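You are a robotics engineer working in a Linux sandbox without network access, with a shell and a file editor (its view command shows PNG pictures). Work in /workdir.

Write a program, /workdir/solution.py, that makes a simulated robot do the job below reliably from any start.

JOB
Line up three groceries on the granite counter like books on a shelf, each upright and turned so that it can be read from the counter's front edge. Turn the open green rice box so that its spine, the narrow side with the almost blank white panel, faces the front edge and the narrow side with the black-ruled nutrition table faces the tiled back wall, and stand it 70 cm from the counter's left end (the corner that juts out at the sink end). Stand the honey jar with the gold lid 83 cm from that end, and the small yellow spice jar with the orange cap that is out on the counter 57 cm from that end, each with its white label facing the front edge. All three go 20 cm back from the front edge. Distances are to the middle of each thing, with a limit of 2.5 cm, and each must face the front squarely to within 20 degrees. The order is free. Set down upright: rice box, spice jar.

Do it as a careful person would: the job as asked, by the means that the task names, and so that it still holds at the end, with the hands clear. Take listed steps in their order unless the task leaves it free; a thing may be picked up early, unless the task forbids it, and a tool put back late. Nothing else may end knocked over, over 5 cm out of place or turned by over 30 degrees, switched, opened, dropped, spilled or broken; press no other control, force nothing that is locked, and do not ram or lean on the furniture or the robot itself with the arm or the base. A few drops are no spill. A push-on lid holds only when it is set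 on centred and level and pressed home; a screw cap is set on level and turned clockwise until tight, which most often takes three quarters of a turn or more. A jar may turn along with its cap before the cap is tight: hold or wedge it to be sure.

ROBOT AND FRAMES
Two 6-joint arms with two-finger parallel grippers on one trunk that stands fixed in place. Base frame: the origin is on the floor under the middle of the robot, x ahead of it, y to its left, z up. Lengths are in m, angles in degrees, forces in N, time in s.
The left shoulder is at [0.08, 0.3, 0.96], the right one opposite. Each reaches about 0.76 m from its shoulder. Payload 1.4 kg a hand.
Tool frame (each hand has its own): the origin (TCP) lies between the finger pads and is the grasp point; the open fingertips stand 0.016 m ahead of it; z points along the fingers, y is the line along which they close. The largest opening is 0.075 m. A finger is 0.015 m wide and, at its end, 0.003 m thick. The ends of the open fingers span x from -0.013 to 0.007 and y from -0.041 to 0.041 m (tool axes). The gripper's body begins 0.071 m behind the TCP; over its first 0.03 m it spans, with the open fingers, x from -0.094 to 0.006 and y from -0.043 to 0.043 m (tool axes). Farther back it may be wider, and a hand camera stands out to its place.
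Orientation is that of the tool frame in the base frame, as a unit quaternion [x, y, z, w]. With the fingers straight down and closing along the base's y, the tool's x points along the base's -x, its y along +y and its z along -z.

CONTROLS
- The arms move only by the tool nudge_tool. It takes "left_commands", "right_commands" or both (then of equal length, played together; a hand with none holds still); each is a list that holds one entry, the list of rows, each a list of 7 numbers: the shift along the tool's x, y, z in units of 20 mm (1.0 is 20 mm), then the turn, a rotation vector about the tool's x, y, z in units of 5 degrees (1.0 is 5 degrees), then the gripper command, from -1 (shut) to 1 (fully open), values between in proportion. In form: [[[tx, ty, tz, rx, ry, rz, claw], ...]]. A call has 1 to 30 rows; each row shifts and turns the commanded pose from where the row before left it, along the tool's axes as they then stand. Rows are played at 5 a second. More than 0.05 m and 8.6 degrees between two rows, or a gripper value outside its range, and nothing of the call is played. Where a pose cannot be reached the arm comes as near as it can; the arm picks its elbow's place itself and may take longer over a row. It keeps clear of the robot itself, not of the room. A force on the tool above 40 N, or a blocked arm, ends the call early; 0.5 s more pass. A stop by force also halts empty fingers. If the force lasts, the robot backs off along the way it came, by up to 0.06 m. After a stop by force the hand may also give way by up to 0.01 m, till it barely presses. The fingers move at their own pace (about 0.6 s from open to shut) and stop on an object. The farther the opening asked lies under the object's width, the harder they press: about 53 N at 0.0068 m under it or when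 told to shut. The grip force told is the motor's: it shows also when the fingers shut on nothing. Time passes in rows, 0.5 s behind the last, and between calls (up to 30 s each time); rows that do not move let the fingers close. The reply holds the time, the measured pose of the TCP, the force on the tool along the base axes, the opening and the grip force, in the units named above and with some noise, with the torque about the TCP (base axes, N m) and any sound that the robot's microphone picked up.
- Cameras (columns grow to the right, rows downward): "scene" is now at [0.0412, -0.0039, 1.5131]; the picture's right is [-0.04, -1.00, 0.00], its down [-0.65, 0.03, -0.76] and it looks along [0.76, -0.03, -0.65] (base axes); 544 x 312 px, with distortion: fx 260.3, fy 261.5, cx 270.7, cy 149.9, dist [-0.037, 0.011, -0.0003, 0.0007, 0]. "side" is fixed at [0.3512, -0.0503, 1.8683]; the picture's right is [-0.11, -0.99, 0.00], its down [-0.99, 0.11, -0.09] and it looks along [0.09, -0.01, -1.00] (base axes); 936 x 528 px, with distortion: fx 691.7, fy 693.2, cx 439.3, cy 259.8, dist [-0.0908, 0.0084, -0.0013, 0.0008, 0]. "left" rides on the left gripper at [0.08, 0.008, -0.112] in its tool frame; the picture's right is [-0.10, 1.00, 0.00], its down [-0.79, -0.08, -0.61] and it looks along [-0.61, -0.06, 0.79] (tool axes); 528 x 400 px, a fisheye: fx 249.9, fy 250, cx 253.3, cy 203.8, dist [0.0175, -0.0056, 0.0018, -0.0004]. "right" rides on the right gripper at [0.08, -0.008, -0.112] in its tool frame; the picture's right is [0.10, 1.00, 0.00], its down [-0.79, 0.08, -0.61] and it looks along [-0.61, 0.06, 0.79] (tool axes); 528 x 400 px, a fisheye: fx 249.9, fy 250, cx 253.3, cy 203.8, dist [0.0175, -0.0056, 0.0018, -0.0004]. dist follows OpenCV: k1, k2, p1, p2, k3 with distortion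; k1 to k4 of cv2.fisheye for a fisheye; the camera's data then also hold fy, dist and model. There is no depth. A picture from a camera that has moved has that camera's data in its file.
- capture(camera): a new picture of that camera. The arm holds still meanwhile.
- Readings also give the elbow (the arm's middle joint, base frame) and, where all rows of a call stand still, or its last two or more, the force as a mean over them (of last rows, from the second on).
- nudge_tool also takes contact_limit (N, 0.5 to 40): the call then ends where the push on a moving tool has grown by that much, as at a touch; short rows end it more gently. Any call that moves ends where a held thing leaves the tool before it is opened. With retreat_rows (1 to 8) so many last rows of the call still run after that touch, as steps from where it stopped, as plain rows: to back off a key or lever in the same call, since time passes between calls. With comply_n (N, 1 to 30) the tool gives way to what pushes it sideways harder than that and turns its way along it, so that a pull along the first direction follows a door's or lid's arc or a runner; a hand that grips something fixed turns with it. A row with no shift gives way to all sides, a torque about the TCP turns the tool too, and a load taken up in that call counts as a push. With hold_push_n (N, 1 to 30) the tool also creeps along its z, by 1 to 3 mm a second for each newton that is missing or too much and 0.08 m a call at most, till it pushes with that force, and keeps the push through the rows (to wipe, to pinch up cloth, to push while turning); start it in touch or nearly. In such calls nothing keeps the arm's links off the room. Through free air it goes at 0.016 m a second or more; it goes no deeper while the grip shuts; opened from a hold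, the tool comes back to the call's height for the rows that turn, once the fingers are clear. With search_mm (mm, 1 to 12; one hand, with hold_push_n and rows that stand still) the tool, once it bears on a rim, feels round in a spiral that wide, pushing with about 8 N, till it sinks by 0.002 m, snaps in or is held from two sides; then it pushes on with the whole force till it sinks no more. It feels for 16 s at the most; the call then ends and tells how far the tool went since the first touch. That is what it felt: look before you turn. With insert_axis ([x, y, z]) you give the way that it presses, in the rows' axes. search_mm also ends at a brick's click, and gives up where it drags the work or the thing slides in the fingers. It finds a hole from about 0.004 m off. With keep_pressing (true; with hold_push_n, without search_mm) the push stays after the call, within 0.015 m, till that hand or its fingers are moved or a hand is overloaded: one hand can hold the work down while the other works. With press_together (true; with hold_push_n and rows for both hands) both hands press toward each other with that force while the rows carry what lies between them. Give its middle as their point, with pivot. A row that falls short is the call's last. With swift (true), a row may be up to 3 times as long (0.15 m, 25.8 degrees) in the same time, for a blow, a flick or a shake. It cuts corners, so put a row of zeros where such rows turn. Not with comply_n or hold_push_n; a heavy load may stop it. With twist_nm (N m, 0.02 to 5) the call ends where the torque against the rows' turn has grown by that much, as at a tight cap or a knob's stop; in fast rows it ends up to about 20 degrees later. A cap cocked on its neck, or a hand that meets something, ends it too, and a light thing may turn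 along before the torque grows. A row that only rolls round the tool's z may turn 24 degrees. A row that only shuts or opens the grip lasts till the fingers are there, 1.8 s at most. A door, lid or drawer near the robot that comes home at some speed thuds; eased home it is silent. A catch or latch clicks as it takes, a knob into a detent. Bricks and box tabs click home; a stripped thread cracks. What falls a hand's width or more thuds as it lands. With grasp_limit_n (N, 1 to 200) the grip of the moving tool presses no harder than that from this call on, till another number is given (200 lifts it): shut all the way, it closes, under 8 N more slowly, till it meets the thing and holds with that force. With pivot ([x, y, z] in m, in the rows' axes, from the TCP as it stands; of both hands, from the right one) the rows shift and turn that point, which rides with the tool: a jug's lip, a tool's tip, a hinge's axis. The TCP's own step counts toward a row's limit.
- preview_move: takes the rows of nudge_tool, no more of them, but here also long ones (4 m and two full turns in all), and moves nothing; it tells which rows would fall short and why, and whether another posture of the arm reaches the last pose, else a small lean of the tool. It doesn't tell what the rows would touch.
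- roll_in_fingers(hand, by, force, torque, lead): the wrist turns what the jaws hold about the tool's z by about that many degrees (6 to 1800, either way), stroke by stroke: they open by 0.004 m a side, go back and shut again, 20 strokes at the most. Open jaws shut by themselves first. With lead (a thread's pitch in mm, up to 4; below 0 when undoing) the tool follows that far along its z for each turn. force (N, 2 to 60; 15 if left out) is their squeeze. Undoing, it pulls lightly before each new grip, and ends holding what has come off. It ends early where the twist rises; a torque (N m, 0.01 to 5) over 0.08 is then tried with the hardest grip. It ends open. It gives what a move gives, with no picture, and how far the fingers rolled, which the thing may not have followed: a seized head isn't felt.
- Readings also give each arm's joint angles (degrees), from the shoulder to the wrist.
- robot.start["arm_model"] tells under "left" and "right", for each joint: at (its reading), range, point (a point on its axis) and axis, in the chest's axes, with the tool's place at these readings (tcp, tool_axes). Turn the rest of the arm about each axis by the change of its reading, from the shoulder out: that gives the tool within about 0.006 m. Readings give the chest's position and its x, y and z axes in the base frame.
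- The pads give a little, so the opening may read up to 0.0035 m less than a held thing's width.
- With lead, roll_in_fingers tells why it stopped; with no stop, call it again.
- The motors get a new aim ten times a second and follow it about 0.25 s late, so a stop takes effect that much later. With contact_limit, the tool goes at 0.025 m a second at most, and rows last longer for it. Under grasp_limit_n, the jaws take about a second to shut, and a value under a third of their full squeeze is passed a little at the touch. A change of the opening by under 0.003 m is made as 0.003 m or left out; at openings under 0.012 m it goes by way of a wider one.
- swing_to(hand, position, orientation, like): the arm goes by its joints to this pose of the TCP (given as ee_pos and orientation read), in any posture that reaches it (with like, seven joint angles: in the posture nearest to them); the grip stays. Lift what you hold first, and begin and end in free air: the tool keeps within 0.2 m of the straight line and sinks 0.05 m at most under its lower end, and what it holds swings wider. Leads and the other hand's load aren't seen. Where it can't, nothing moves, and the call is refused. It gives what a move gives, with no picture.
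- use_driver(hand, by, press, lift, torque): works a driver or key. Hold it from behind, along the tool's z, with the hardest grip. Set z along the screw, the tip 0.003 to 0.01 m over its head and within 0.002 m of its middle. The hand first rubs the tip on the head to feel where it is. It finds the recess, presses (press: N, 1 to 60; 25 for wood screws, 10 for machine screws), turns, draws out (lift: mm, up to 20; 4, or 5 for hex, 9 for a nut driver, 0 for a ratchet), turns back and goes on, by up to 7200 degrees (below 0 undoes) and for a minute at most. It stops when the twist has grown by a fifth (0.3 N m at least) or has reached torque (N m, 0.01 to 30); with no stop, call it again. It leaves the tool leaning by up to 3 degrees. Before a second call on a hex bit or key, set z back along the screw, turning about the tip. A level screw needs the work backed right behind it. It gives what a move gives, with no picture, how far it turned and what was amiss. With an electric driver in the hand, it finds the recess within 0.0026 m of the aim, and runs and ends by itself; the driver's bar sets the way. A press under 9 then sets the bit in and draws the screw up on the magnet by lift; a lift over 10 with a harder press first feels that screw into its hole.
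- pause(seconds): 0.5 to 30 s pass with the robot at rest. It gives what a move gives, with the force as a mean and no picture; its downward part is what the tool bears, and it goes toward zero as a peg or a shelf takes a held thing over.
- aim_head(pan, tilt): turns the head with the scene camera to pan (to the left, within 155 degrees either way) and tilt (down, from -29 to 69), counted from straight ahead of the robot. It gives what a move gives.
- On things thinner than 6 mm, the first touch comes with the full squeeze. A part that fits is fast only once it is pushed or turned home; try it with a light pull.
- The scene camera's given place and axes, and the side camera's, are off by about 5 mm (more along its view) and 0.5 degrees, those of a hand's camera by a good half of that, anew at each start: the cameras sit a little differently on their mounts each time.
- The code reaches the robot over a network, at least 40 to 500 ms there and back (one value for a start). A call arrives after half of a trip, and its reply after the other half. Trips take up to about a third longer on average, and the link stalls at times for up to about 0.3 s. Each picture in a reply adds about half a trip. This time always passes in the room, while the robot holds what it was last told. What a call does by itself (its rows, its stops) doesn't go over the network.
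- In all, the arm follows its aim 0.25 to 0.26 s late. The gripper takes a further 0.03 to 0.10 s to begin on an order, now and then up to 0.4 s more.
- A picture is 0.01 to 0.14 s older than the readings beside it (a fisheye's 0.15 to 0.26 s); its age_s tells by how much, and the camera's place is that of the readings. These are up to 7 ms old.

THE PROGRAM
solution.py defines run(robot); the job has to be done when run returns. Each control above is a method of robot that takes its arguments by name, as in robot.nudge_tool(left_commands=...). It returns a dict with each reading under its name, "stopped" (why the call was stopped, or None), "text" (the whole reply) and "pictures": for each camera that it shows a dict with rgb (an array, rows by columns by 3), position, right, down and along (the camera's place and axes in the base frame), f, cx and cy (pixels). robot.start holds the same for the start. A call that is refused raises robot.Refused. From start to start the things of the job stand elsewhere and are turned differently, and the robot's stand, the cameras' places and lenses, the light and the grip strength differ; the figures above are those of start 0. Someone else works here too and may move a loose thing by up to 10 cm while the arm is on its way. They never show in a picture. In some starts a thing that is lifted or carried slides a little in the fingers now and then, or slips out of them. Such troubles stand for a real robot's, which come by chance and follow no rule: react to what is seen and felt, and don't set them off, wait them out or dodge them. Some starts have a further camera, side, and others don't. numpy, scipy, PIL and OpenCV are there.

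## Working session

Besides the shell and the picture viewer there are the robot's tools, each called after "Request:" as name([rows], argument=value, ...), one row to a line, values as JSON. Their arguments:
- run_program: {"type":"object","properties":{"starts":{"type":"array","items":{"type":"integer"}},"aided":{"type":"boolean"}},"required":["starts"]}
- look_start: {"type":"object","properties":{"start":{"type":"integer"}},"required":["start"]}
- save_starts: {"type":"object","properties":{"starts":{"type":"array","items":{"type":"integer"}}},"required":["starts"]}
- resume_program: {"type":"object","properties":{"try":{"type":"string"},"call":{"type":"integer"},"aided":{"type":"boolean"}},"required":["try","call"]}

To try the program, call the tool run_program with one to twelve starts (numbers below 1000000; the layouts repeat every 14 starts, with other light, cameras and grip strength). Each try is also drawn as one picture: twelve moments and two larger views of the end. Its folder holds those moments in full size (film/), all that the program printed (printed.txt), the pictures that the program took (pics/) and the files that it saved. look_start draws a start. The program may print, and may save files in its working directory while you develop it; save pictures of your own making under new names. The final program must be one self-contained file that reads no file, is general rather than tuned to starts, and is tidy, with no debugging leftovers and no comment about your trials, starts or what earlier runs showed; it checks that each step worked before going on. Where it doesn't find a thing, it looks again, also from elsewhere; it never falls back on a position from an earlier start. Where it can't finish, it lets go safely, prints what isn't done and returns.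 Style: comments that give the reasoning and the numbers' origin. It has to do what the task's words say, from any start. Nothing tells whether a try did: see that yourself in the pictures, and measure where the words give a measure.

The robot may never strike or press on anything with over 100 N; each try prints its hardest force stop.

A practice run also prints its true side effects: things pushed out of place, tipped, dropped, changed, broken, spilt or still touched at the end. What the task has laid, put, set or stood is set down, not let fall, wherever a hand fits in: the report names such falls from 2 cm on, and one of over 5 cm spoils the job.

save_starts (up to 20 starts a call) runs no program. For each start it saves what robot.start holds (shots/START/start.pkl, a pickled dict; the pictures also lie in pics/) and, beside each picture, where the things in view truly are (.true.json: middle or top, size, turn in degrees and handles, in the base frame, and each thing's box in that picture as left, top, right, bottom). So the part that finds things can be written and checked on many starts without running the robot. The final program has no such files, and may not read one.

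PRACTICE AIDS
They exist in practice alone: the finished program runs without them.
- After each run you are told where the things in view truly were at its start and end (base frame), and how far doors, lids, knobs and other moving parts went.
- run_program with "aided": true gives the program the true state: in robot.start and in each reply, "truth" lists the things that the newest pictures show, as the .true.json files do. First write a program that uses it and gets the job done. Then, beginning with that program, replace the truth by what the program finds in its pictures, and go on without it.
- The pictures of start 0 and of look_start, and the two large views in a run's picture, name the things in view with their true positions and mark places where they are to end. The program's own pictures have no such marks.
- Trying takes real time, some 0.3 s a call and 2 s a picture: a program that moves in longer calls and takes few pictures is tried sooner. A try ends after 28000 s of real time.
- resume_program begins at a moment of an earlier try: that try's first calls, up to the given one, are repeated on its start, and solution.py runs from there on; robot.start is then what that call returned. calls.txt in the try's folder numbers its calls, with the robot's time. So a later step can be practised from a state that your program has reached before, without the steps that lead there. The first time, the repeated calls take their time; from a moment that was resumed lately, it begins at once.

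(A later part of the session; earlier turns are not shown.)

```bash
cd /workdir && cat dev/p2_things.py
```

```text
from p1_camera import *  #DEV


# ---------------------------------------------------------------- the three groceries

def lattice(*axes):
    """All combinations of the axes' values, one to a row."""
    return np.stack(np.meshgrid(*axes, indexing="ij"), -1).reshape(-1, len(axes))


def climb(score, poses, steps):
    """The best of these poses (x, y, facing), bettered on ever finer grids, and its score."""
    for shift, turn in steps:
        offsets, turns = np.arange(-4, 5) * shift, np.arange(-3, 4) * turn if turn else [0.0]
        poses = poses[np.argmax(score(poses))] + lattice(offsets, offsets, turns)
    scores = score(poses)
    return poses[np.argmax(scores)], scores.max()


def around(reach, step):
    """Level offsets on a square grid."""
    offsets = np.arange(-reach, reach, step)
    return lattice(offsets, offsets, [0.0])


def outside(first, second):
    """The signed distance from a square-edged block, given those from two of its faces."""
    return np.hypot(np.maximum(first, 0), np.maximum(second, 0)) + np.minimum(np.maximum(first, second), 0)


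class Thing:
    """A grocery: where its foot stands, and the bearing of the side that is to be read.

    `read` tells whether a hand's camera has confirmed that bearing since the thing last
    moved, `lost` whether the latest search for it has failed.
    """

    SEEN = 0.42             # a thing in plain view scores 0.5 to 1, anything else under 0.4
    PUSHED = 0.13           # how far to seek a thing that someone may have moved by 10 cm
    forward = 0.0           # by how much it is aimed nearer to the front edge than the job says

    def __init__(self, name, along, mass):
        self.name, self.along, self.mass = name, along, mass
        self.foot, self.facing, self.read, self.lost = None, None, False, True
        self.grips, self.setbacks, self.shunned = 0, 0, None

    def stand(self, pose):
        self.foot, self.lost = np.array([*pose[:2], TOP]), False

    def footprint(self, feet, facings):
        """Points on the outline of its foot, were it to stand at these places."""
        frames = np.stack([heading(facings), heading(facings + 90), 0 * feet + UP], -2)
        return feet[..., None, :] + self.outline() @ frames

    def at(self, foot, facing):
        """A copy that stands elsewhere, for planning."""
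        other = copy.copy(self)
        other.foot, other.facing = foot, facing
        return other


class Jar(Thing):
    """Sizes in m over the foot; `label` is its half angle, `lid` and `fill` name colour classes."""

    sides = np.arange(0, 360, 5)        # a round jar can be gripped from anywhere
    tilts = (50, 40, 58)                # at 50 degrees the hand's camera sees lid and label
    squeeze = 30                        # N; ample for a full jar

    def __init__(self, name, along, mass, radius, lid_radius, height, grip, label, lid, fill, base, lettering, small_print):
        super().__init__(name, along, mass)
        self.grip_height, self.width = grip
        self.lettering, self.small_print = lettering, small_print
        self.radius, self.lid_radius, self.height, self.label = radius, lid_radius, height, label
        self.lid, self.fill = lid, fill
        across, beside = np.linspace(-0.97, 0.97, 14), np.array([0.0007, 0.002, 0.0035])
        inner = radius - 0.002          # the filling, within the glass

        def band(r, low, high, share=1.0):
            s, z = lattice(across * share, np.linspace(low, high, 5)).T
            return np.c_[r * s, r * np.sqrt(1 - s * s), z]

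        def flanks(r, low, high):
            u, z = lattice(np.r_[r + beside, -r - beside], np.linspace(low, high, 4)).T
            return np.c_[u, 0 * u, z]

        def ring(radii, first, last):
            r, angle = lattice(radii, np.linspace(first, last, 9)).T
            return r[:, None] * heading(angle) + height * UP

        # Marks: a colour class, where it must or must not be (across the view, toward
        # the camera, up), and a weight. Lids begin at 85 mm and labels end at 57 mm.
        self.marks = [(lid, band(lid_radius, 0.0865, height - 0.001), 0.4),
                      (lid, ring(lid_radius * np.array([0.4, 0.7, 0.95]), 0, 320), 0.15),
                      (lid, flanks(lid_radius, 0.087, height - 0.002), -0.3),
                      (lid, ring(lid_radius + 2 * beside, 200, 340), -0.15),
                      (lid, band(lid_radius, 0.079, 0.0845, 0.7), -0.15),
                      (fill, band(inner, 0.058, 0.066), 0.45),
                      (fill, flanks(inner, 0.058, 0.066), -0.2),
                      (fill, band(radius, 0.049, 0.0565), -0.1)]
        # Only a hand's camera makes out the coloured arc under the label, which tells the distance.
        self.close_marks = [(base, band(radius, 0.005, 0.008, 0.7), 0.25), (base, band(radius, -0.002, 0.003, 0.7), -0.15)]

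    def gap(self, points):
        return outside(length((points - self.foot)[..., :2]) - self.radius, points[..., 2] - TOP - self.height)

    def outline(self):
        return self.radius * heading(np.arange(0, 360, 22.5))

    def grip_point(self, tilt):
        """Where the TCP goes: how far before the thing's axis, and how high."""
        return 0.0, self.grip_height

    def score(self, view, poses):
        foot = np.c_[poses[:, :2], np.full(len(poses), TOP)]
        toward = heading(bearing(view.position - foot))
        frames = np.stack([np.cross(UP, toward), toward, 0 * toward + UP], 1)
        return sum(weight * view.sample(foot[:, None] + points @ frames, view.classes[name])[0].mean(1)
                   for name, points, weight in self.marks + (self.close_marks if view.fisheye else []))

    def search(self, view, places):
        """The best fit (pose, score) among places on the counter."""
        hint = (view.sample(places + 0.095 * UP, blur(view.classes[self.lid], 2))[0]
                + view.sample(places + 0.055 * UP, blur(view.classes[self.fill], 2))[0])
        poses = places[np.argsort(-hint)[:1500]] * [1, 1, 0]
        return climb(lambda poses: self.score(view, poses), poses, [(0.002, 0), (0.0005, 0)])

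    def glimpse(self, view, places):
        """Seeks the jar in a distant view; tells whether it has moved."""
        pose, score = self.search(view, places)
        DEV.log("  glimpse", self.name, pose[:2], round(score, 2), DEV.err(self, pose), level=2)  #DEV
        if score < self.SEEN:
            return False
        self.lost = False
        # A hand's close view is the better one, so its place stands unless it fits much worse.
        if self.foot is not None and (length(pose[:2] - self.foot[:2]) < 0.01
                                      or self.score(view, self.foot[None])[0] > score - 0.1):
            return False
        self.stand(pose)
        self.read = False
        if self.facing is None:
            self.facing = self.label_facing(view, self.foot) or 0.0
        return True

    def inspect(self, view):
        """Measures place and facing in a hand's close view; False if the jar isn't in it."""
        pose, score = self.search(view, self.foot + around(self.PUSHED, 0.003))
        facing = self.label_facing(view, np.array([*pose[:2], TOP]))
        DEV.log("  inspect", self.name, pose[:2], facing, round(score, 2), DEV.err(self, [*pose[:2], facing or 0]))  #DEV
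        if score < self.SEEN or facing is None:
            return False
        self.stand(pose)
        self.facing, self.read = facing, True
        return True

    def label_facing(self, view, foot):
        """The bearing of the label's middle that best explains the view; None if it isn't in it."""
        toward = bearing(view.position - foot)
        aside = np.arange(-66.0, 67.0, 2.0)
        z, angle = np.meshgrid(np.arange(0.011, 0.0545, 0.001), toward + aside, indexing="ij")
        colour, seen = view.sample(foot + self.radius * heading(angle) + z[..., None] * UP, view.colour)
        rows = seen.all(1)                      # the picture's edge may cut the label's foot off
        if rows.mean() < 0.3:
            return None
        colour, z = colour[rows], z[rows]
        red, yellow = hues(colour)
        light = np.log(colour[..., 1] + 0.03)
        white = np.percentile(light, 80, axis=0)
        # Paper is grey and about as bright as the granite; the fillings are coloured or dark.
        tint = np.percentile(red + 0.6 * yellow, 40, axis=0)
        paper = ramp(tint, 0.35, 0.12) * ramp(white, -0.9, -0.55)
        ink = np.clip(red + yellow - np.percentile(red + yellow, 30, axis=0), -0.1, 0.3)
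        dark = np.clip(white - light - 0.5 * np.maximum(ink, 0), 0, 0.4)
        weight = np.cos(np.radians(aside))
        on_label = wrap(toward + aside - np.arange(360.0)[:, None])
        misfit = (np.abs(paper - ramp(np.abs(on_label), self.label + 3, self.label - 3)) * weight).sum(1)
        # With no end of the label in view the print decides: coloured lettering and a frame
        # on the middle panel, black small print and a bar code on the wings.
        for image, blocks in ((ink, self.lettering), (dark, self.small_print)):
            drawn = np.zeros((360,) + z.shape, np.float32)
            for left, right, low, high, strength in blocks:
                drawn += strength * ((ramp(on_label, left - 2, left + 2) * ramp(on_label, right + 2, right - 2))[:, None]
                                     * ((z > low) & (z < high)))
            misfit += 25 * (((image - drawn) ** 2 - image ** 2).mean(1) * weight * paper).sum(1)
        return float(np.argmin(misfit))


class Box(Thing):
    """The rice box. Its own x points out of the spine, the side that is to be read."""

    half = np.array([0.0555, 0.022])    # half its length and thickness
    height = 0.172                      # with the flaps, which stand up from 0.148 and lean in

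    sides = np.array([0, 180])          # only its thickness fits between the fingers
    tilts = (62, 70, 54, 78, 45, 35)
    width = 0.048
    forward = 0.007                     # at 20 cm its far end would be 12 mm from the board
    squeeze = 20                        # N; four times its weight, and card stands no hard grip

    def gap(self, points):
        offset = points - self.foot
        long, short = (np.abs(offset @ heading(self.facing + angle)) for angle in (0, 90))
        return outside(outside(long - self.half[0], short - self.half[1]), offset[..., 2] - self.height)

    def outline(self):
        return lattice(np.linspace(-1, 1, 6), [-1, 0, 1], [0]) * [*self.half, 0]

    def grip_point(self, tilt):
        # Under the flaps, and as near over the middle as leaves 1 cm to the gripper's body.
        height, t = 0.122, np.radians(tilt)
        inset = (0.071 - 0.01 - (self.height - height) * np.cos(t)) / np.sin(t)
        return max(self.half[0] - inset, 0.0), height

    def faces(self):
        """Each upright face: its axes, its distance from the middle, half its width, if it is wide."""
        for angle in (0, 90, 180, 270):
            wide = angle % 180 == 90
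            yield np.array([heading(angle), heading(angle + 90), UP]), *self.half[::-1 if wide else 1], wide

    @staticmethod
    def placed(points, poses):
        frames = np.stack([heading(poses[:, 2]), heading(poses[:, 2] + 90), 0 * poses + UP], 1)
        return (poses * [1, 1, 0] + TOP * UP)[:, None] + points @ frames

    def score(self, view, poses):
        """How much green lies where these poses would show it, less what lies where they wouldn't."""
        total, breadth = 0.0, 0.0
        for frame, out, half, wide in self.faces():
            row = np.linspace(-1, 1, 10 if wide else 6) * (half - 0.002)
            marks = [(lattice([out], row, [0.139, 0.146, 0.156, 0.167]), 2.0),      # top and flaps
                     (lattice([out - 0.003], 0.8 * row, [0.175, 0.181]), -1.0),     # the brown mouth
                     (lattice([out + 0.003, out + 0.008], row, [0.0]), -1.0),       # the granite before it
                     (lattice([out], row[[0, -1]], np.linspace(0.01, 0.13, 8)), 1.5) if wide else
                     (lattice([out], 0.7 * row, np.linspace(0.03, 0.125, 4)), -1.0)]  # the white panel
            toward = heading(bearing(view.position - self.placed(out * frame[:1], poses)[:, 0]))
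            shown = np.maximum((toward * heading(poses[:, 2] + bearing(frame[0]))).sum(-1), 0)
            for points, weight in marks:
                green, seen = view.sample(self.placed(points @ frame, poses), view.classes["green"])
                total = total + weight * half * shown * ((green - 0.3) * seen).mean(1)
            breadth = breadth + half * shown
        return total / (3 * np.sqrt(breadth * self.half[0]))

    def edge_pairs(self, view, pose):
        """Pairs of points on the card and just off it, along the edges that the view shows."""
        eye = Rotation.from_euler("z", -pose[2], degrees=True).apply(view.position - [*pose[:2], TOP])
        gaps = np.array([0.5, 1.1, 1.8, 2.5]) * max(length(eye) / view.focal[0], 0.002)
        edges = []
        for frame, out, half, wide in self.faces():
            toward = heading(bearing(eye - out * frame[0]))
            aside, ups = np.cross(UP, toward), np.linspace(0.02, 0.13, 10)
            row = np.linspace(-0.8, 0.8, 16 if wide else 6) * half
            rim = lattice([out - (0.0045 if wide or toward @ frame[0] > 0.3 else 0.008)], row, [self.height]) @ frame
            if toward @ frame[0] > 0.3:
                edges.append((rim, -UP, UP))
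                if not wide:
                    edges.append((lattice([out], 0.8 * row, [0.136]) @ frame, UP, -UP))
            elif eye[2] > 2 * self.height:      # from above, the dark mouth shows the other rims
                edges.append((rim, -frame[0], frame[0]))
            if toward @ frame[0] < 0.1:
                continue
            for side in (1, -1):
                if not wide:            # the white panel leaves a green border of 3 mm
                    edges.append((lattice([out], [side * 0.0195], ups) @ frame, side * aside / 2, -side * aside / 2))
                elif heading(bearing(eye - side * half * frame[1])) @ (side * frame[1]) < 0.1:
                    edges.append((lattice([out], [side * half], ups) @ frame, -side * aside, side * aside))
        return [np.concatenate([edge[0] + gap * edge[i] for edge in edges for gap in gaps]) for i in (1, 2)]

    def sharpen(self, view, poses, steps):
        """Fits the box to its edges, from poses that lie close together; gives the pose and the contrast."""
        pair = self.edge_pairs(view, poses.mean(0))

        def contrast(poses):
            (on, seen_on), (off, seen_off) = (view.sample(self.placed(points, poses), view.classes["card"])
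                                              for points in pair)
            return ((on - off) * (seen_on & seen_off)).mean(1)

        return climb(contrast, poses, steps)

    def search(self, view, places):
        """The best fit (pose, score) among places on the counter; which end is which stays open."""
        soft = blur(view.classes["green"], 2)
        hint = sum(view.sample(places + z * UP, soft)[0] for z in (0.02, 0.06, 0.1, 0.14, 0.16))
        best = places[np.argsort(-hint)[:1200:2]]
        poses = np.concatenate([best * [1, 1, 0] + [0, 0, angle] for angle in range(0, 180, 10)])
        starts = poses[np.argsort(-self.score(view, poses))[[0, 2, 6, 15]]]
        fits = [self.sharpen(view, pose[None], [(0.002, 3)]) for pose in starts]
        pose, _ = max(fits, key=lambda fit: fit[1] + 0.3 * self.score(view, fit[0][None])[0])
        pose, contrast = self.sharpen(view, pose[None], [(0.001, 1.5), (0.0005, 0.7)])
        return pose, contrast + 0.5 * self.score(view, pose[None])[0]

    def glimpse(self, view, places):
        """Seeks the box in a distant view; tells whether it has moved."""
        pose, score = self.search(view, places)
        DEV.log("  glimpse", self.name, pose, round(score, 2), DEV.err(self, pose), level=2)  #DEV
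        if score < self.SEEN:
            return False
        # From afar both ends look alike: the spine is taken to be the one that has turned least.
        before = 100.0 if self.facing is None else self.facing
        turn = wrap(2 * (pose[2] - before)) / 2
        moved = self.foot is None or length(pose[:2] - self.foot[:2]) > 0.012 or abs(turn) > 10
        self.facing, self.read, self.lost = before + turn, self.read and not moved, False
        if not self.read:                       # a hand's close view tells the place better
            self.stand(pose)
        return moved

    def inspect(self, view):
        """Measures the box in a hand's close view of one end, and reads which end that is."""
        guess = np.array([*self.foot[:2], self.facing])         # such a view hardly shows a turn
        pose, score = self.sharpen(view, guess + around(0.03, 0.0015), [(0.0005, 0)])
        foot = np.array([*pose[:2], TOP])
        end = self.facing + (0 if (view.position - foot) @ heading(self.facing) > 0 else 180)
        ruling = self.ruling(view, foot, end)
        DEV.log("  inspect", self.name, pose, round(score, 2), DEV.err(self, pose), "ruling", ruling)  #DEV
        if score < self.SEEN or ruling is None:
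            return False
        self.stand(pose)
        self.facing, self.read = wrap(end + (180 if ruling > 0.06 else 0)), True
        return True

    def ruling(self, view, foot, facing):
        """How strongly the middle of a narrow side's panel is ruled: near 0 if it is blank."""
        z, across = np.meshgrid(np.arange(0.06, 0.115, 0.0005), np.linspace(-0.012, 0.012, 15), indexing="ij")
        points = foot + self.half[0] * heading(facing) + across[..., None] * heading(facing + 90) + z[..., None] * UP
        colour, seen = view.sample(points, view.colour)
        rows = np.log(colour.mean((1, 2)) + 0.03)
        rows -= np.polyval(np.polyfit(z[:, 0], rows, 2), z[:, 0])
        return rows.std() if seen.all() else None


def groceries():
    return [Box("rice box", 0.70, 0.52),
            Jar("honey jar", 0.83, 0.5, 0.035, 0.028, 0.099, (0.058, 0.07), 96, "gold", "honey", "gold",
                lettering=[(-36, 36, 0.035, 0.044, 0.2), (-25, 27, 0.046, 0.052, 0.1), (-6, 6, 0.019, 0.027, 0.25),
                           (-55, -52, 0.0, 0.06, 0.1), (53, 56, 0.0, 0.06, 0.1)],
                small_print=[(-89, -63, 0.038, 0.052, 0.2), (63, 90, 0.033, 0.052, 0.15), (66, 91, 0.015, 0.024, 0.35),
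                             (-12, 12, 0.030, 0.033, 0.2)]),
            Jar("spice jar", 0.57, 0.12, 0.0215, 0.0185, 0.103, (0.06, 0.043), 130, "cap", "spice", "spice",
                lettering=[(-45, 44, 0.036, 0.043, 0.2), (-36, 36, 0.046, 0.053, 0.15),
                           (-54, -50, 0.0, 0.06, 0.1), (50, 54, 0.0, 0.06, 0.1)],
                small_print=[(-121, -66, 0.041, 0.053, 0.2), (65, 119, 0.036, 0.053, 0.15), (73, 112, 0.015, 0.025, 0.35),
                             (-12, 16, 0.030, 0.033, 0.1)])]
```

```bash
cd /workdir && cat dev/p3_arm.py && cat dev/p4_plan.py
```

```text
from p2_things import *  #DEV


# ---------------------------------------------------------------- the arms

# Spheres (x, y, z, radius in the tool's axes) round the open fingers, the gripper's body, the
# wrist and the camera with its stalk, from the gripper's stated sizes.
HAND = np.array([[-0.003, y, 0.006, 0.011] for y in (-0.04, 0.04)]
                + [[-0.005, y, -0.015, 0.014] for y in (-0.044, 0.044)]
                + [[-0.012, y, -0.045, 0.02] for y in (-0.045, 0.045)]
                + [[x, y, -0.088, 0.022] for x in (-0.01, -0.044, -0.078) for y in (-0.035, 0, 0.035)]
                + [[-0.044, 0, z, 0.04] for z in (-0.125, -0.165)]
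                + [[0.08, 0, -0.112, 0.022], [0.05, 0, -0.125, 0.012], [0.02, 0, -0.135, 0.015]])
FOREARM = 0.045         # radius of the arm's last links

# The joints' springs in N m per radian (torque over deflection under a known load), and the
# degrees by which friction lets each joint trail its aim.
STIFFNESS = np.array([80, 80, 80, 10, 10, 10])
FRICTION = np.array([0.25, 0.4, 0.45, 0.4, 0.3, 0.25])

# Paces: the most that one row of 0.2 s shifts (m) and turns (degrees); 0.05 and 8.6 are allowed.
BRISK, GENTLE, CREEPING = (0.04, 8.0), (0.016, 5.0), (0.006, 2.0)


class Mishap(Trouble):
    """A step did not work, but another look and another try may mend it."""


def tool_axes(azimuth, tilt):
    """Level fingers that point toward `azimuth`, raised by `tilt` from straight down."""
    a, t = np.broadcast_arrays(np.radians(azimuth), np.radians(tilt))
    x = np.stack([-np.cos(a) * np.cos(t), -np.sin(a) * np.cos(t), -np.sin(t)], -1)
    y = np.stack([-np.sin(a), np.cos(a), 0 * a], -1)
    return np.stack([x, y, np.cross(x, y)], -1)


def angle_between(first, second):
    return np.degrees(Rotation.from_matrix(first @ second.T).magnitude())


class Kinematics:
    """The arm in closed form: a swivel, three parallel pitch joints, a wrist yaw and a roll."""

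    def __init__(self, start, side):
        model = start["arm_model"][side]
        chest = np.array(start["chest axes"], float).T
        point = np.array(model["point"]) @ chest.T + start["chest position"]
        axis = np.array(model["axis"]) @ chest.T
        tcp = chest @ model["tcp"] + start["chest position"]
        axes = chest @ np.array(model["tool_axes"]).T
        wrist = point[6] + axis[6] * ((point[5] - point[6]) @ axis[6])
        upper, fore = point[3] - point[1], point[4] - point[3]
        self.base = np.array([*point[0][:2], point[1][2]])
        self.offset, self.link = length(point[1] - self.base), length(wrist - point[4])
        self.upper, self.fore = length(upper), length(fore)
        self.bend = np.degrees(np.arccos(upper @ fore / self.upper / self.fore)) - model["at"][3]
        self.wrist = axes.T @ (wrist - tcp)
        self.mirror = np.sign(axis[0][2])
        self.limits = np.array(model["range"], float)[[0, 1, 3, 4, 5, 6]]      # the third is rigid
        # Near a straight elbow or wrist, small steps of the tool would swing the joints wide.
        self.limits[2, 0] = 14 - self.bend
        self.limits[4] += [8, -8]

    def solve(self, tcp, axes):
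        """The six joint angles for poses, elbow up."""
        out = tcp + axes @ self.wrist - self.base
        radial = heading(bearing(out))
        across, z = np.cross(UP, radial), axes[..., 2]
        pitch = np.arctan2((z * radial).sum(-1), z[..., 2])
        r = length(out[..., :2]) - self.offset - self.link * np.sin(pitch)
        h = out[..., 2] - self.link * np.cos(pitch)
        cosine = (r * r + h * h - self.upper ** 2 - self.fore ** 2) / (2 * self.upper * self.fore)
        elbow = np.arccos(np.clip(cosine, -1, 1))
        shoulder = np.arctan2(r, h) - np.arctan2(self.fore * np.sin(elbow), self.upper + self.fore * np.cos(elbow))
        yaw = np.arccos(np.clip(self.mirror * (z * across).sum(-1), -1, 1))
        roll = np.arctan2((across * axes[..., 0]).sum(-1), (across * axes[..., 1]).sum(-1))
        shoulder, elbow, pitch, yaw, roll = np.degrees([shoulder, elbow, pitch, yaw, roll])
        return np.stack([self.mirror * bearing(out), shoulder, elbow - self.bend,
                         wrap(pitch - shoulder - elbow + self.bend), yaw, self.mirror * roll], -1)

    def slack(self, joints):
        """Degrees to the nearest limit."""
        return np.minimum(joints - self.limits[:, 0], self.limits[:, 1] - joints).min(-1)

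    def sag(self, joints):
        """Degrees by which each joint gives way to one kilogram at the TCP."""
        nudged = self.forward(joints[..., None, :] + 0.01 * np.eye(6))[0]
        lever = (nudged - self.forward(joints)[0][..., None, :])[..., 2] / np.radians(0.01)
        return np.degrees(9.81 * lever / STIFFNESS)

    def forward(self, joints):
        """The TCP, the tool's axes, the elbow and the forearm's end for joint angles."""
        q = np.radians(joints)[..., None]
        radial = heading(self.mirror * joints[..., 0])
        across = np.cross(UP, radial)

        def lean(angle):
            return np.sin(angle) * radial + np.cos(angle) * UP

        shoulder, elbow, pitch = np.moveaxis(np.cumsum(q[..., 1:4, :], -2), -2, 0)
        middle = self.base + self.offset * radial + self.upper * lean(shoulder)
        end = middle + self.fore * lean(elbow + np.radians(self.bend))
        z = np.sin(q[..., 4, :]) * lean(pitch) + self.mirror * np.cos(q[..., 4, :]) * across
        unrolled, roll = lean(pitch + np.pi / 2), self.mirror * q[..., 5, :]
        x = np.cos(roll) * unrolled + np.sin(roll) * np.cross(z, unrolled)
        axes = np.stack([x, np.cross(z, x), z], -1)
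        return end + self.link * lean(pitch) - axes @ self.wrist, axes, middle, end


class Arm:
    """One arm, moved in true poses (TCP, axes).

    Three poses differ. `shift` and `twist` make the true pose of the reading. The reading
    trails the motors' aim by friction, by the sag under `load` (kg) and by a rest, `trim`.
    These three belong to the joints, so every way is worked out in joint angles.
    """

    def __init__(self, robot, side):
        self.robot, self.side = robot, side
        self.model = Kinematics(robot.start, side)
        self.shift, self.twist = np.zeros(3), np.eye(3)
        self.load, self.trim = 0.0, np.zeros(6)
        self.claw, self.holding = 1.0, False
        self.parked, self.adrift, self.located = False, True, False
        self.note(robot.start)
        self.aim = self.angles

    def note(self, reply):
        axes = Rotation.from_quat(reply[self.side + "_orientation"]).as_matrix()
        self.reading = np.array(reply[self.side + "_ee_pos"], float), axes
        self.angles = self.model.solve(*self.reading)
        self.opening = reply[self.side + "_grip_width"]
        self.reply = reply  #DEV
        DEV.note(reply)  #DEV

    def true(self, tcp, axes):
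        return tcp + self.shift, self.twist @ axes

    def pose(self):
        return self.true(*self.reading)

    def joints(self, tcp, axes):
        return self.model.solve(tcp - self.shift, self.twist.T @ axes)

    def gap(self, points):
        """The distance of points from the arm as it stands; its spheres are 15 mm too large, for its errors."""
        (tcp, axes), (elbow, end) = self.pose(), self.model.forward(self.angles)[2:]
        links = np.r_[np.linspace(self.model.base, elbow, 8), np.linspace(elbow, end, 8)]
        centres, radii = np.r_[links, tcp + HAND[:, :3] @ axes.T], np.r_[np.full(len(links), FOREARM), HAND[:, 3]]
        return (length(points[..., None, :] - centres) - radii).min(-1) - 0.015

    def rest(self):
        """The parking pose: out beside the trunk, clear of the counter and of the head's view."""
        outward = 1 if self.side == "left" else -1
        return np.array([0.10, 0.70 * outward, 1.06]), tool_axes(84 * outward, 35)

    def play(self, rows, **options):
        for part in np.array_split(rows, (len(rows) + 29) // 30):
            commands = [[[*map(float, row), self.claw] for row in part]]
            reply = self.robot.nudge_tool(**{self.side + "_commands": commands}, **options)
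            self.note(reply)
            if any("out of reach" in key for key in reply): DEV.log("REACH", reply["text"])  #DEV
            if reply["stopped"]:                # the aim then lies about where the tool has got to
                self.aim, self.trim, self.adrift = self.angles, np.zeros(6), True
                self.holding &= "left the tool" not in reply["stopped"]
                DEV.log("STOP", reply["stopped"], self.pose()[0], self.opening, level=0)  #DEV
                raise Mishap(f"the {self.side} arm was stopped: {reply['stopped']}")

    def anchor(self):
        """Rows only add to the aim. A swing on the spot names it outright, so no error is handed on."""
        tcp, axes = self.model.forward(self.aim)[:2]
        with contextlib.suppress(self.robot.Refused):           # then `trim` takes the error up meanwhile
            self.note(self.robot.swing_to(hand=self.side, position=tcp.tolist(),
                                          orientation=Rotation.from_matrix(axes).as_quat().tolist(),
                                          like=np.insert(self.aim, 2, 0).tolist()))
            self.adrift = False

    def drive(self, joints, pace):
        """Takes the joints from where they are through these angles, smoothly gathering and losing speed."""
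        way = np.vstack([self.angles, joints])
        lead = np.zeros(way.shape)
        for i, step in enumerate(np.diff(way, axis=0)):
            lead[i + 1] = np.clip(lead[i] + 2 * step, -FRICTION, FRICTION)
        aims = np.vstack([self.aim, (way + lead + self.load * self.model.sag(way) + self.trim)[1:]])

        def steps(aims):
            tcp, axes = self.model.forward(aims)[:2]
            turns = Rotation.from_matrix(axes)
            return turns[:-1].inv().apply(np.diff(tcp, axis=0)), np.degrees((turns[:-1].inv() * turns[1:]).as_rotvec())

        shifts, turns = steps(aims)
        efforts = [length(shifts) / pace[0], length(turns) / pace[1], np.abs(np.diff(aims, axis=0)).max(1) / pace[1]]
        marks = np.r_[0, np.cumsum(np.max(efforts, 0) + 1e-6)]
        share = np.linspace(0, 1, int(1.4 * marks[-1]) + 2)
        share -= 0.4 * np.sin(2 * np.pi * share) / (2 * np.pi)      # top speed is 1.4 times the mean
        shifts, turns = steps(np.stack([np.interp(share * marks[-1], marks, column) for column in aims.T], -1))
        self.parked = False
        self.play(np.c_[shifts / 0.02, turns / 5])
        self.aim = aims[-1]

    def go(self, tcp, axes, pace=GENTLE):
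        """Moves the tool in a straight line to a pose."""
        here, held = self.pose()
        share = np.linspace(0, 1, 13)[1:]
        turns = Slerp([0, 1], Rotation.from_matrix([held, axes]))(share).as_matrix()
        self.drive(self.joints(here + share[:, None] * (tcp - here), turns), pace)

    def reach(self, tcp, axes, pace=GENTLE):
        """Moves to a pose in free air, and makes up for what the joints fall short by."""
        self.go(tcp, axes, pace)
        for _ in range(3):
            here, held = self.pose()
            DEV.log("   reach", (tcp - here) * 1000, np.degrees(Rotation.from_matrix(axes @ held.T).as_rotvec()), "dq", self.joints(tcp, axes) - self.angles, "trim", self.trim.round(1), level=2)  #DEV
            if length(tcp - here) < 0.003 and angle_between(axes, held) < 1.2:
                return
            self.trim = self.trim + 0.5 * (self.joints(tcp, axes) - self.angles)
            self.go(tcp, axes, CREEPING)
        if length(tcp - self.pose()[0]) > 0.012:
            raise Mishap(f"the {self.side} hand does not get where it is sent")

    def bear(self, load):
        """Has the joints carry this load where they stand: below zero they press down, at zero they are slack."""
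        self.load, self.trim = load, np.zeros(6)
        self.drive(self.angles, CREEPING)

    def lower(self, level):
        """Lowers what is held until the TCP is at this height or no longer follows, and slackens the arm."""
        tcp, axes = self.pose()
        while tcp[2] > level and self.pose()[0][2] - tcp[2] < 0.007:    # in free air it trails by half of that
            tcp[2] = max(level, tcp[2] - 0.01)
            self.go(tcp, axes, CREEPING)
            DEV.log("  down", round((self.pose()[0][2] - level) * 1000, 1), (self.pose()[0] - tcp) * 1000, self.opening, level=2)  #DEV
        # Friction alone can hold the hand up by some millimetres. A push of 2.5 N overcomes
        # it, and is repeated until the counter stops the hand.
        for _ in range(4):
            last = self.pose()[0]
            self.bear(-0.25)
            DEV.log("  press", round((self.pose()[0][2] - level) * 1000, 1), (self.pose()[0] - last) * 1000, self.opening)  #DEV
            if last[2] - self.pose()[0][2] < 0.004:
                break
        self.bear(0.0)

    def shut(self, squeeze):
        self.claw = -1.0
        self.play(np.zeros((4, 6)), grasp_limit_n=squeeze)

    def open(self):
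        self.claw, self.holding, self.load = 1.0, False, 0.0
        self.play(np.zeros((3, 6)))

    def look(self, counter):
        """The hand's view. Where its granite fits the map, that also tells the hand's true pose."""
        self.note(self.robot.pause(seconds=0.5))        # a fisheye's picture is up to 0.26 s old
        stated = View(self.robot.capture(camera=self.side)["pictures"][self.side])
        lever = stated.position - self.reading[0]
        view = copy.copy(stated)
        view.position, view.axes = self.pose()[0] + self.twist @ lever, self.twist @ stated.axes
        located = counter.locate(view)
        self.located = located is not None
        if self.located:
            old = self.shift  #DEV
            view, self.twist = located, located.axes @ stated.axes.T
            self.shift = view.position - self.twist @ lever - self.reading[0]
            DEV.log("  located", counter.inl, "shift", self.shift * 1000, "change", (self.shift - old) * 1000, "twist", np.degrees(Rotation.from_matrix(self.twist).as_rotvec()))  #DEV
        else: DEV.log("  NOT located", getattr(counter, "inl", 0))  #DEV
        DEV.keep(self.side, view)  #DEV
        return counter.balance(view)
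from p3_arm import *  #DEV


# ---------------------------------------------------------------- planning

LIFT = 0.02             # carrying height: clear of the top in spite of the arm's errors, yet no real fall
ROOMY, TIGHT = 0.025, 0.008     # clearance that is plenty, and the least that is accepted
STATIONS = (0.09, 0.04)         # the hand stops to look so far back along its fingers from a grip
CLUTTER = 0.30          # from this depth on stand jug and stove, up to 16 cm high; the board is 2 cm high

Move = collections.namedtuple("Move", "arm side tilt foot facing via")


def hand_pose(thing, foot, azimuth, tilt, back=0.0, rise=0.0):
    """The pose that grips a thing at `foot` from `azimuth`, or one drawn back and raised from it."""
    before, height = thing.grip_point(tilt)
    axes = tool_axes(azimuth, tilt)
    return foot - before * heading(azimuth) + (height + rise) * UP - back * axes[..., 2], axes


class Planner:
    """Judges poses and ways by their ease: the clearance in m, or 2 mm for each degree of joint slack."""

    def __init__(self, counter, arms):
        self.counter, self.arms = counter, arms
        self.free = CLUTTER

    def gap(self, points, things):
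        depth, height = self.counter.measure(points)[1], points[..., 2] - TOP
        gaps = [outside(-depth, height), outside(BARE - depth, height - 0.02), outside(self.free - depth, height - 0.16)]
        return np.min(gaps + [thing.gap(points) for thing in things], 0)

    def ease(self, arm, tcp, axes, things):
        joints = arm.joints(tcp, axes)
        elbow, end = arm.model.forward(joints)[2:]
        hand = tcp[..., None, :] + HAND[:, :3] @ np.swapaxes(axes, -1, -2)
        forearm = np.stack([end, (end + elbow) / 2], -2)
        return np.min([(self.gap(hand, things) - HAND[:, 3]).min(-1), self.gap(forearm, things).min(-1) - FOREARM,
                       0.002 * arm.model.slack(joints)], 0)

    def room(self, thing, feet, facings, others):
        """A thing's clearance. It is kept off the board too, on whose edge it would stand askew."""
        outline = thing.footprint(feet, facings)
        return np.min([BARE - self.counter.measure(outline)[1]] + [other.gap(outline) for other in others], 0).min(-1)

    def access(self, arm, thing, foot, azimuths, tilt, others):
        """The ease of the way in to a grip, or out from it, for each azimuth."""
        stops = [(0.0, LIFT)] + [(back, 0.0) for back in (0.0, *STATIONS)]
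        return np.min([self.ease(arm, *hand_pose(thing, foot, azimuths, tilt, *stop), others) for stop in stops], 0)

    def carriage(self, thing, move, vias):
        """Feet and azimuths on ways to a move's end, each by a via (x, y, share of the turn)."""
        first, last = (np.array([*foot[:2], wrap(facing + move.side)])
                       for foot, facing in ((thing.foot, thing.facing), (move.foot, move.facing)))
        middle = np.c_[vias[:, :2], first[2] + vias[:, 2] * (last[2] - first[2])][:, None]
        share = np.linspace(0, 1, 11)[1:, None]
        way = np.concatenate([first + share * (middle - first), middle + share * (last - middle)], 1)
        return way * [1, 1, 0] + TOP * UP, way[..., 2]

    def route(self, thing, move, others):
        """The move with its best via, or None if hand and thing cannot get by the others."""
        middle = (thing.foot + move.foot) / 2
        offsets = np.linspace(-0.12, 0.12, 7)
        vias = middle * [1, 1, 0] + lattice(offsets, offsets, [0.1, 0.5, 0.9])
        vias = vias[self.counter.measure(vias)[1] > 0.07]       # nothing is carried over the floor
        feet, azimuths = self.carriage(thing, move, vias)
        ease = self.ease(move.arm, *hand_pose(thing, feet, azimuths, move.tilt, rise=LIFT), others)
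        pinch = max(TIGHT - self.room(thing, thing.foot, thing.facing, others), 0)     # if it stands tight already
        ease = np.minimum(ease, self.room(thing, feet, azimuths - move.side, others) + pinch)
        # The mean counts as well, so a way that must begin in a tight spot leaves it soon.
        worth = (np.minimum(ease, ROOMY).min(1) + np.minimum(ease, 1.5 * ROOMY).mean(1)
                 - 0.03 * length(np.diff(feet, axis=1)).sum(1) - 0.002 * np.abs(vias[:, 2] - 0.5)
                 - 0.01 * length((vias - middle)[:, :2]))
        best = np.argmax(np.where(ease.min(1) >= TIGHT, worth, -1))
        return move._replace(via=vias[best]) if ease[best].min() >= TIGHT else None

    def move(self, thing, others, foot, facing, poise=None):
        """The easiest move that sets a thing at `foot`, as near to `facing` as one grip turns it.

        A grip from where a hand is already poised is preferred.
        """
        # A thing that was pushed toward the clutter must still be fetched from there.
        self.free = max(CLUTTER, self.counter.measure(thing.foot)[1] + 0.07)
        ends, options = np.arange(0, 360, 5), []
        rest = wrap(ends - thing.sides[:, None])
        # 5 degrees are within what is accepted; more cost a second grip.
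        price = np.where(np.abs(rest) > 5, 0.03 + 0.0002 * np.abs(rest), 0.001 * np.abs(rest))
        for arm, (rank, tilt) in itertools.product(self.arms, enumerate(thing.tilts)):
            taking = self.access(arm, thing, thing.foot, thing.facing + thing.sides, tilt, others)
            leaving = self.access(arm, thing, foot, facing + ends, tilt, others)
            ease = np.minimum(taking[:, None], leaving)
            worth = np.minimum(ease, ROOMY) + 0.05 * ease - price - 0.001 * rank - 0.015 * (tilt == thing.shunned)
            if poise and (poise.thing, poise.arm, poise.tilt) == (thing, arm, tilt):
                worth += 0.008 * (np.abs(wrap(thing.facing + thing.sides - poise.azimuth)) < 8)[:, None]
            options += [(worth[i, j], Move(arm, thing.sides[i], tilt, foot, facing + rest[i, j], None))
                        for i, j in np.argwhere(ease >= TIGHT)]
        options.sort(key=lambda option: -option[0])
        # Neighbouring options are much alike, so after the best few only samples are tried.
        picks = sorted({int(1.35 ** k) - 1 for k in range(26)})
        routes = (self.route(thing, options[i][1], others) for i in picks if i < len(options))
        return next((move for move in routes if move), None)

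    def transit(self, arm, tcp, axes, things):
        """Joint angles on a way of the empty hand, straight but for one via; None if all are blocked."""
        first, last = arm.angles, arm.joints(tcp, axes)
        chance, outward = np.random.default_rng(0), np.sign(arm.model.base[1])
        places = chance.uniform([0.2, 0.0, 1.05], [0.5, 0.5, 1.28], (150, 3)) * [1, outward, 1]
        vias = arm.joints(places, tool_axes(chance.uniform(-70, 70, 150), chance.uniform(25, 75, 150)))
        lifted = [arm.joints(p + rise * UP, a) for p, a in (arm.pose(), (tcp, axes)) for rise in (0.05, 0.1)]
        vias = np.vstack([(first + last) / 2, *lifted, vias[arm.model.slack(vias) > 10]])[:, None]
        share = np.linspace(0, 1, 25)[1:, None]
        ways = np.concatenate([first + share * (vias - first), vias + share * (last - vias)], 1)
        ease = self.ease(arm, *arm.true(*arm.model.forward(ways)[:2]), things)
        least = min(TIGHT, self.ease(arm, *arm.pose(), things) - 0.002)
        worth = (np.minimum(ease, 0.04).min(1) + np.minimum(ease, 0.06).mean(1)
                 - 0.0001 * np.abs(np.diff(ways, axis=1)).max(-1).sum(1))
        best = np.argmax(np.where(ease.min(1) >= least, worth, -1))
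        DEV.log("  transit", best, "ease", ease[best].min().round(3), ease[best].mean().round(3), level=2)  #DEV
        return ways[best] if ease[best].min() >= least else None
```

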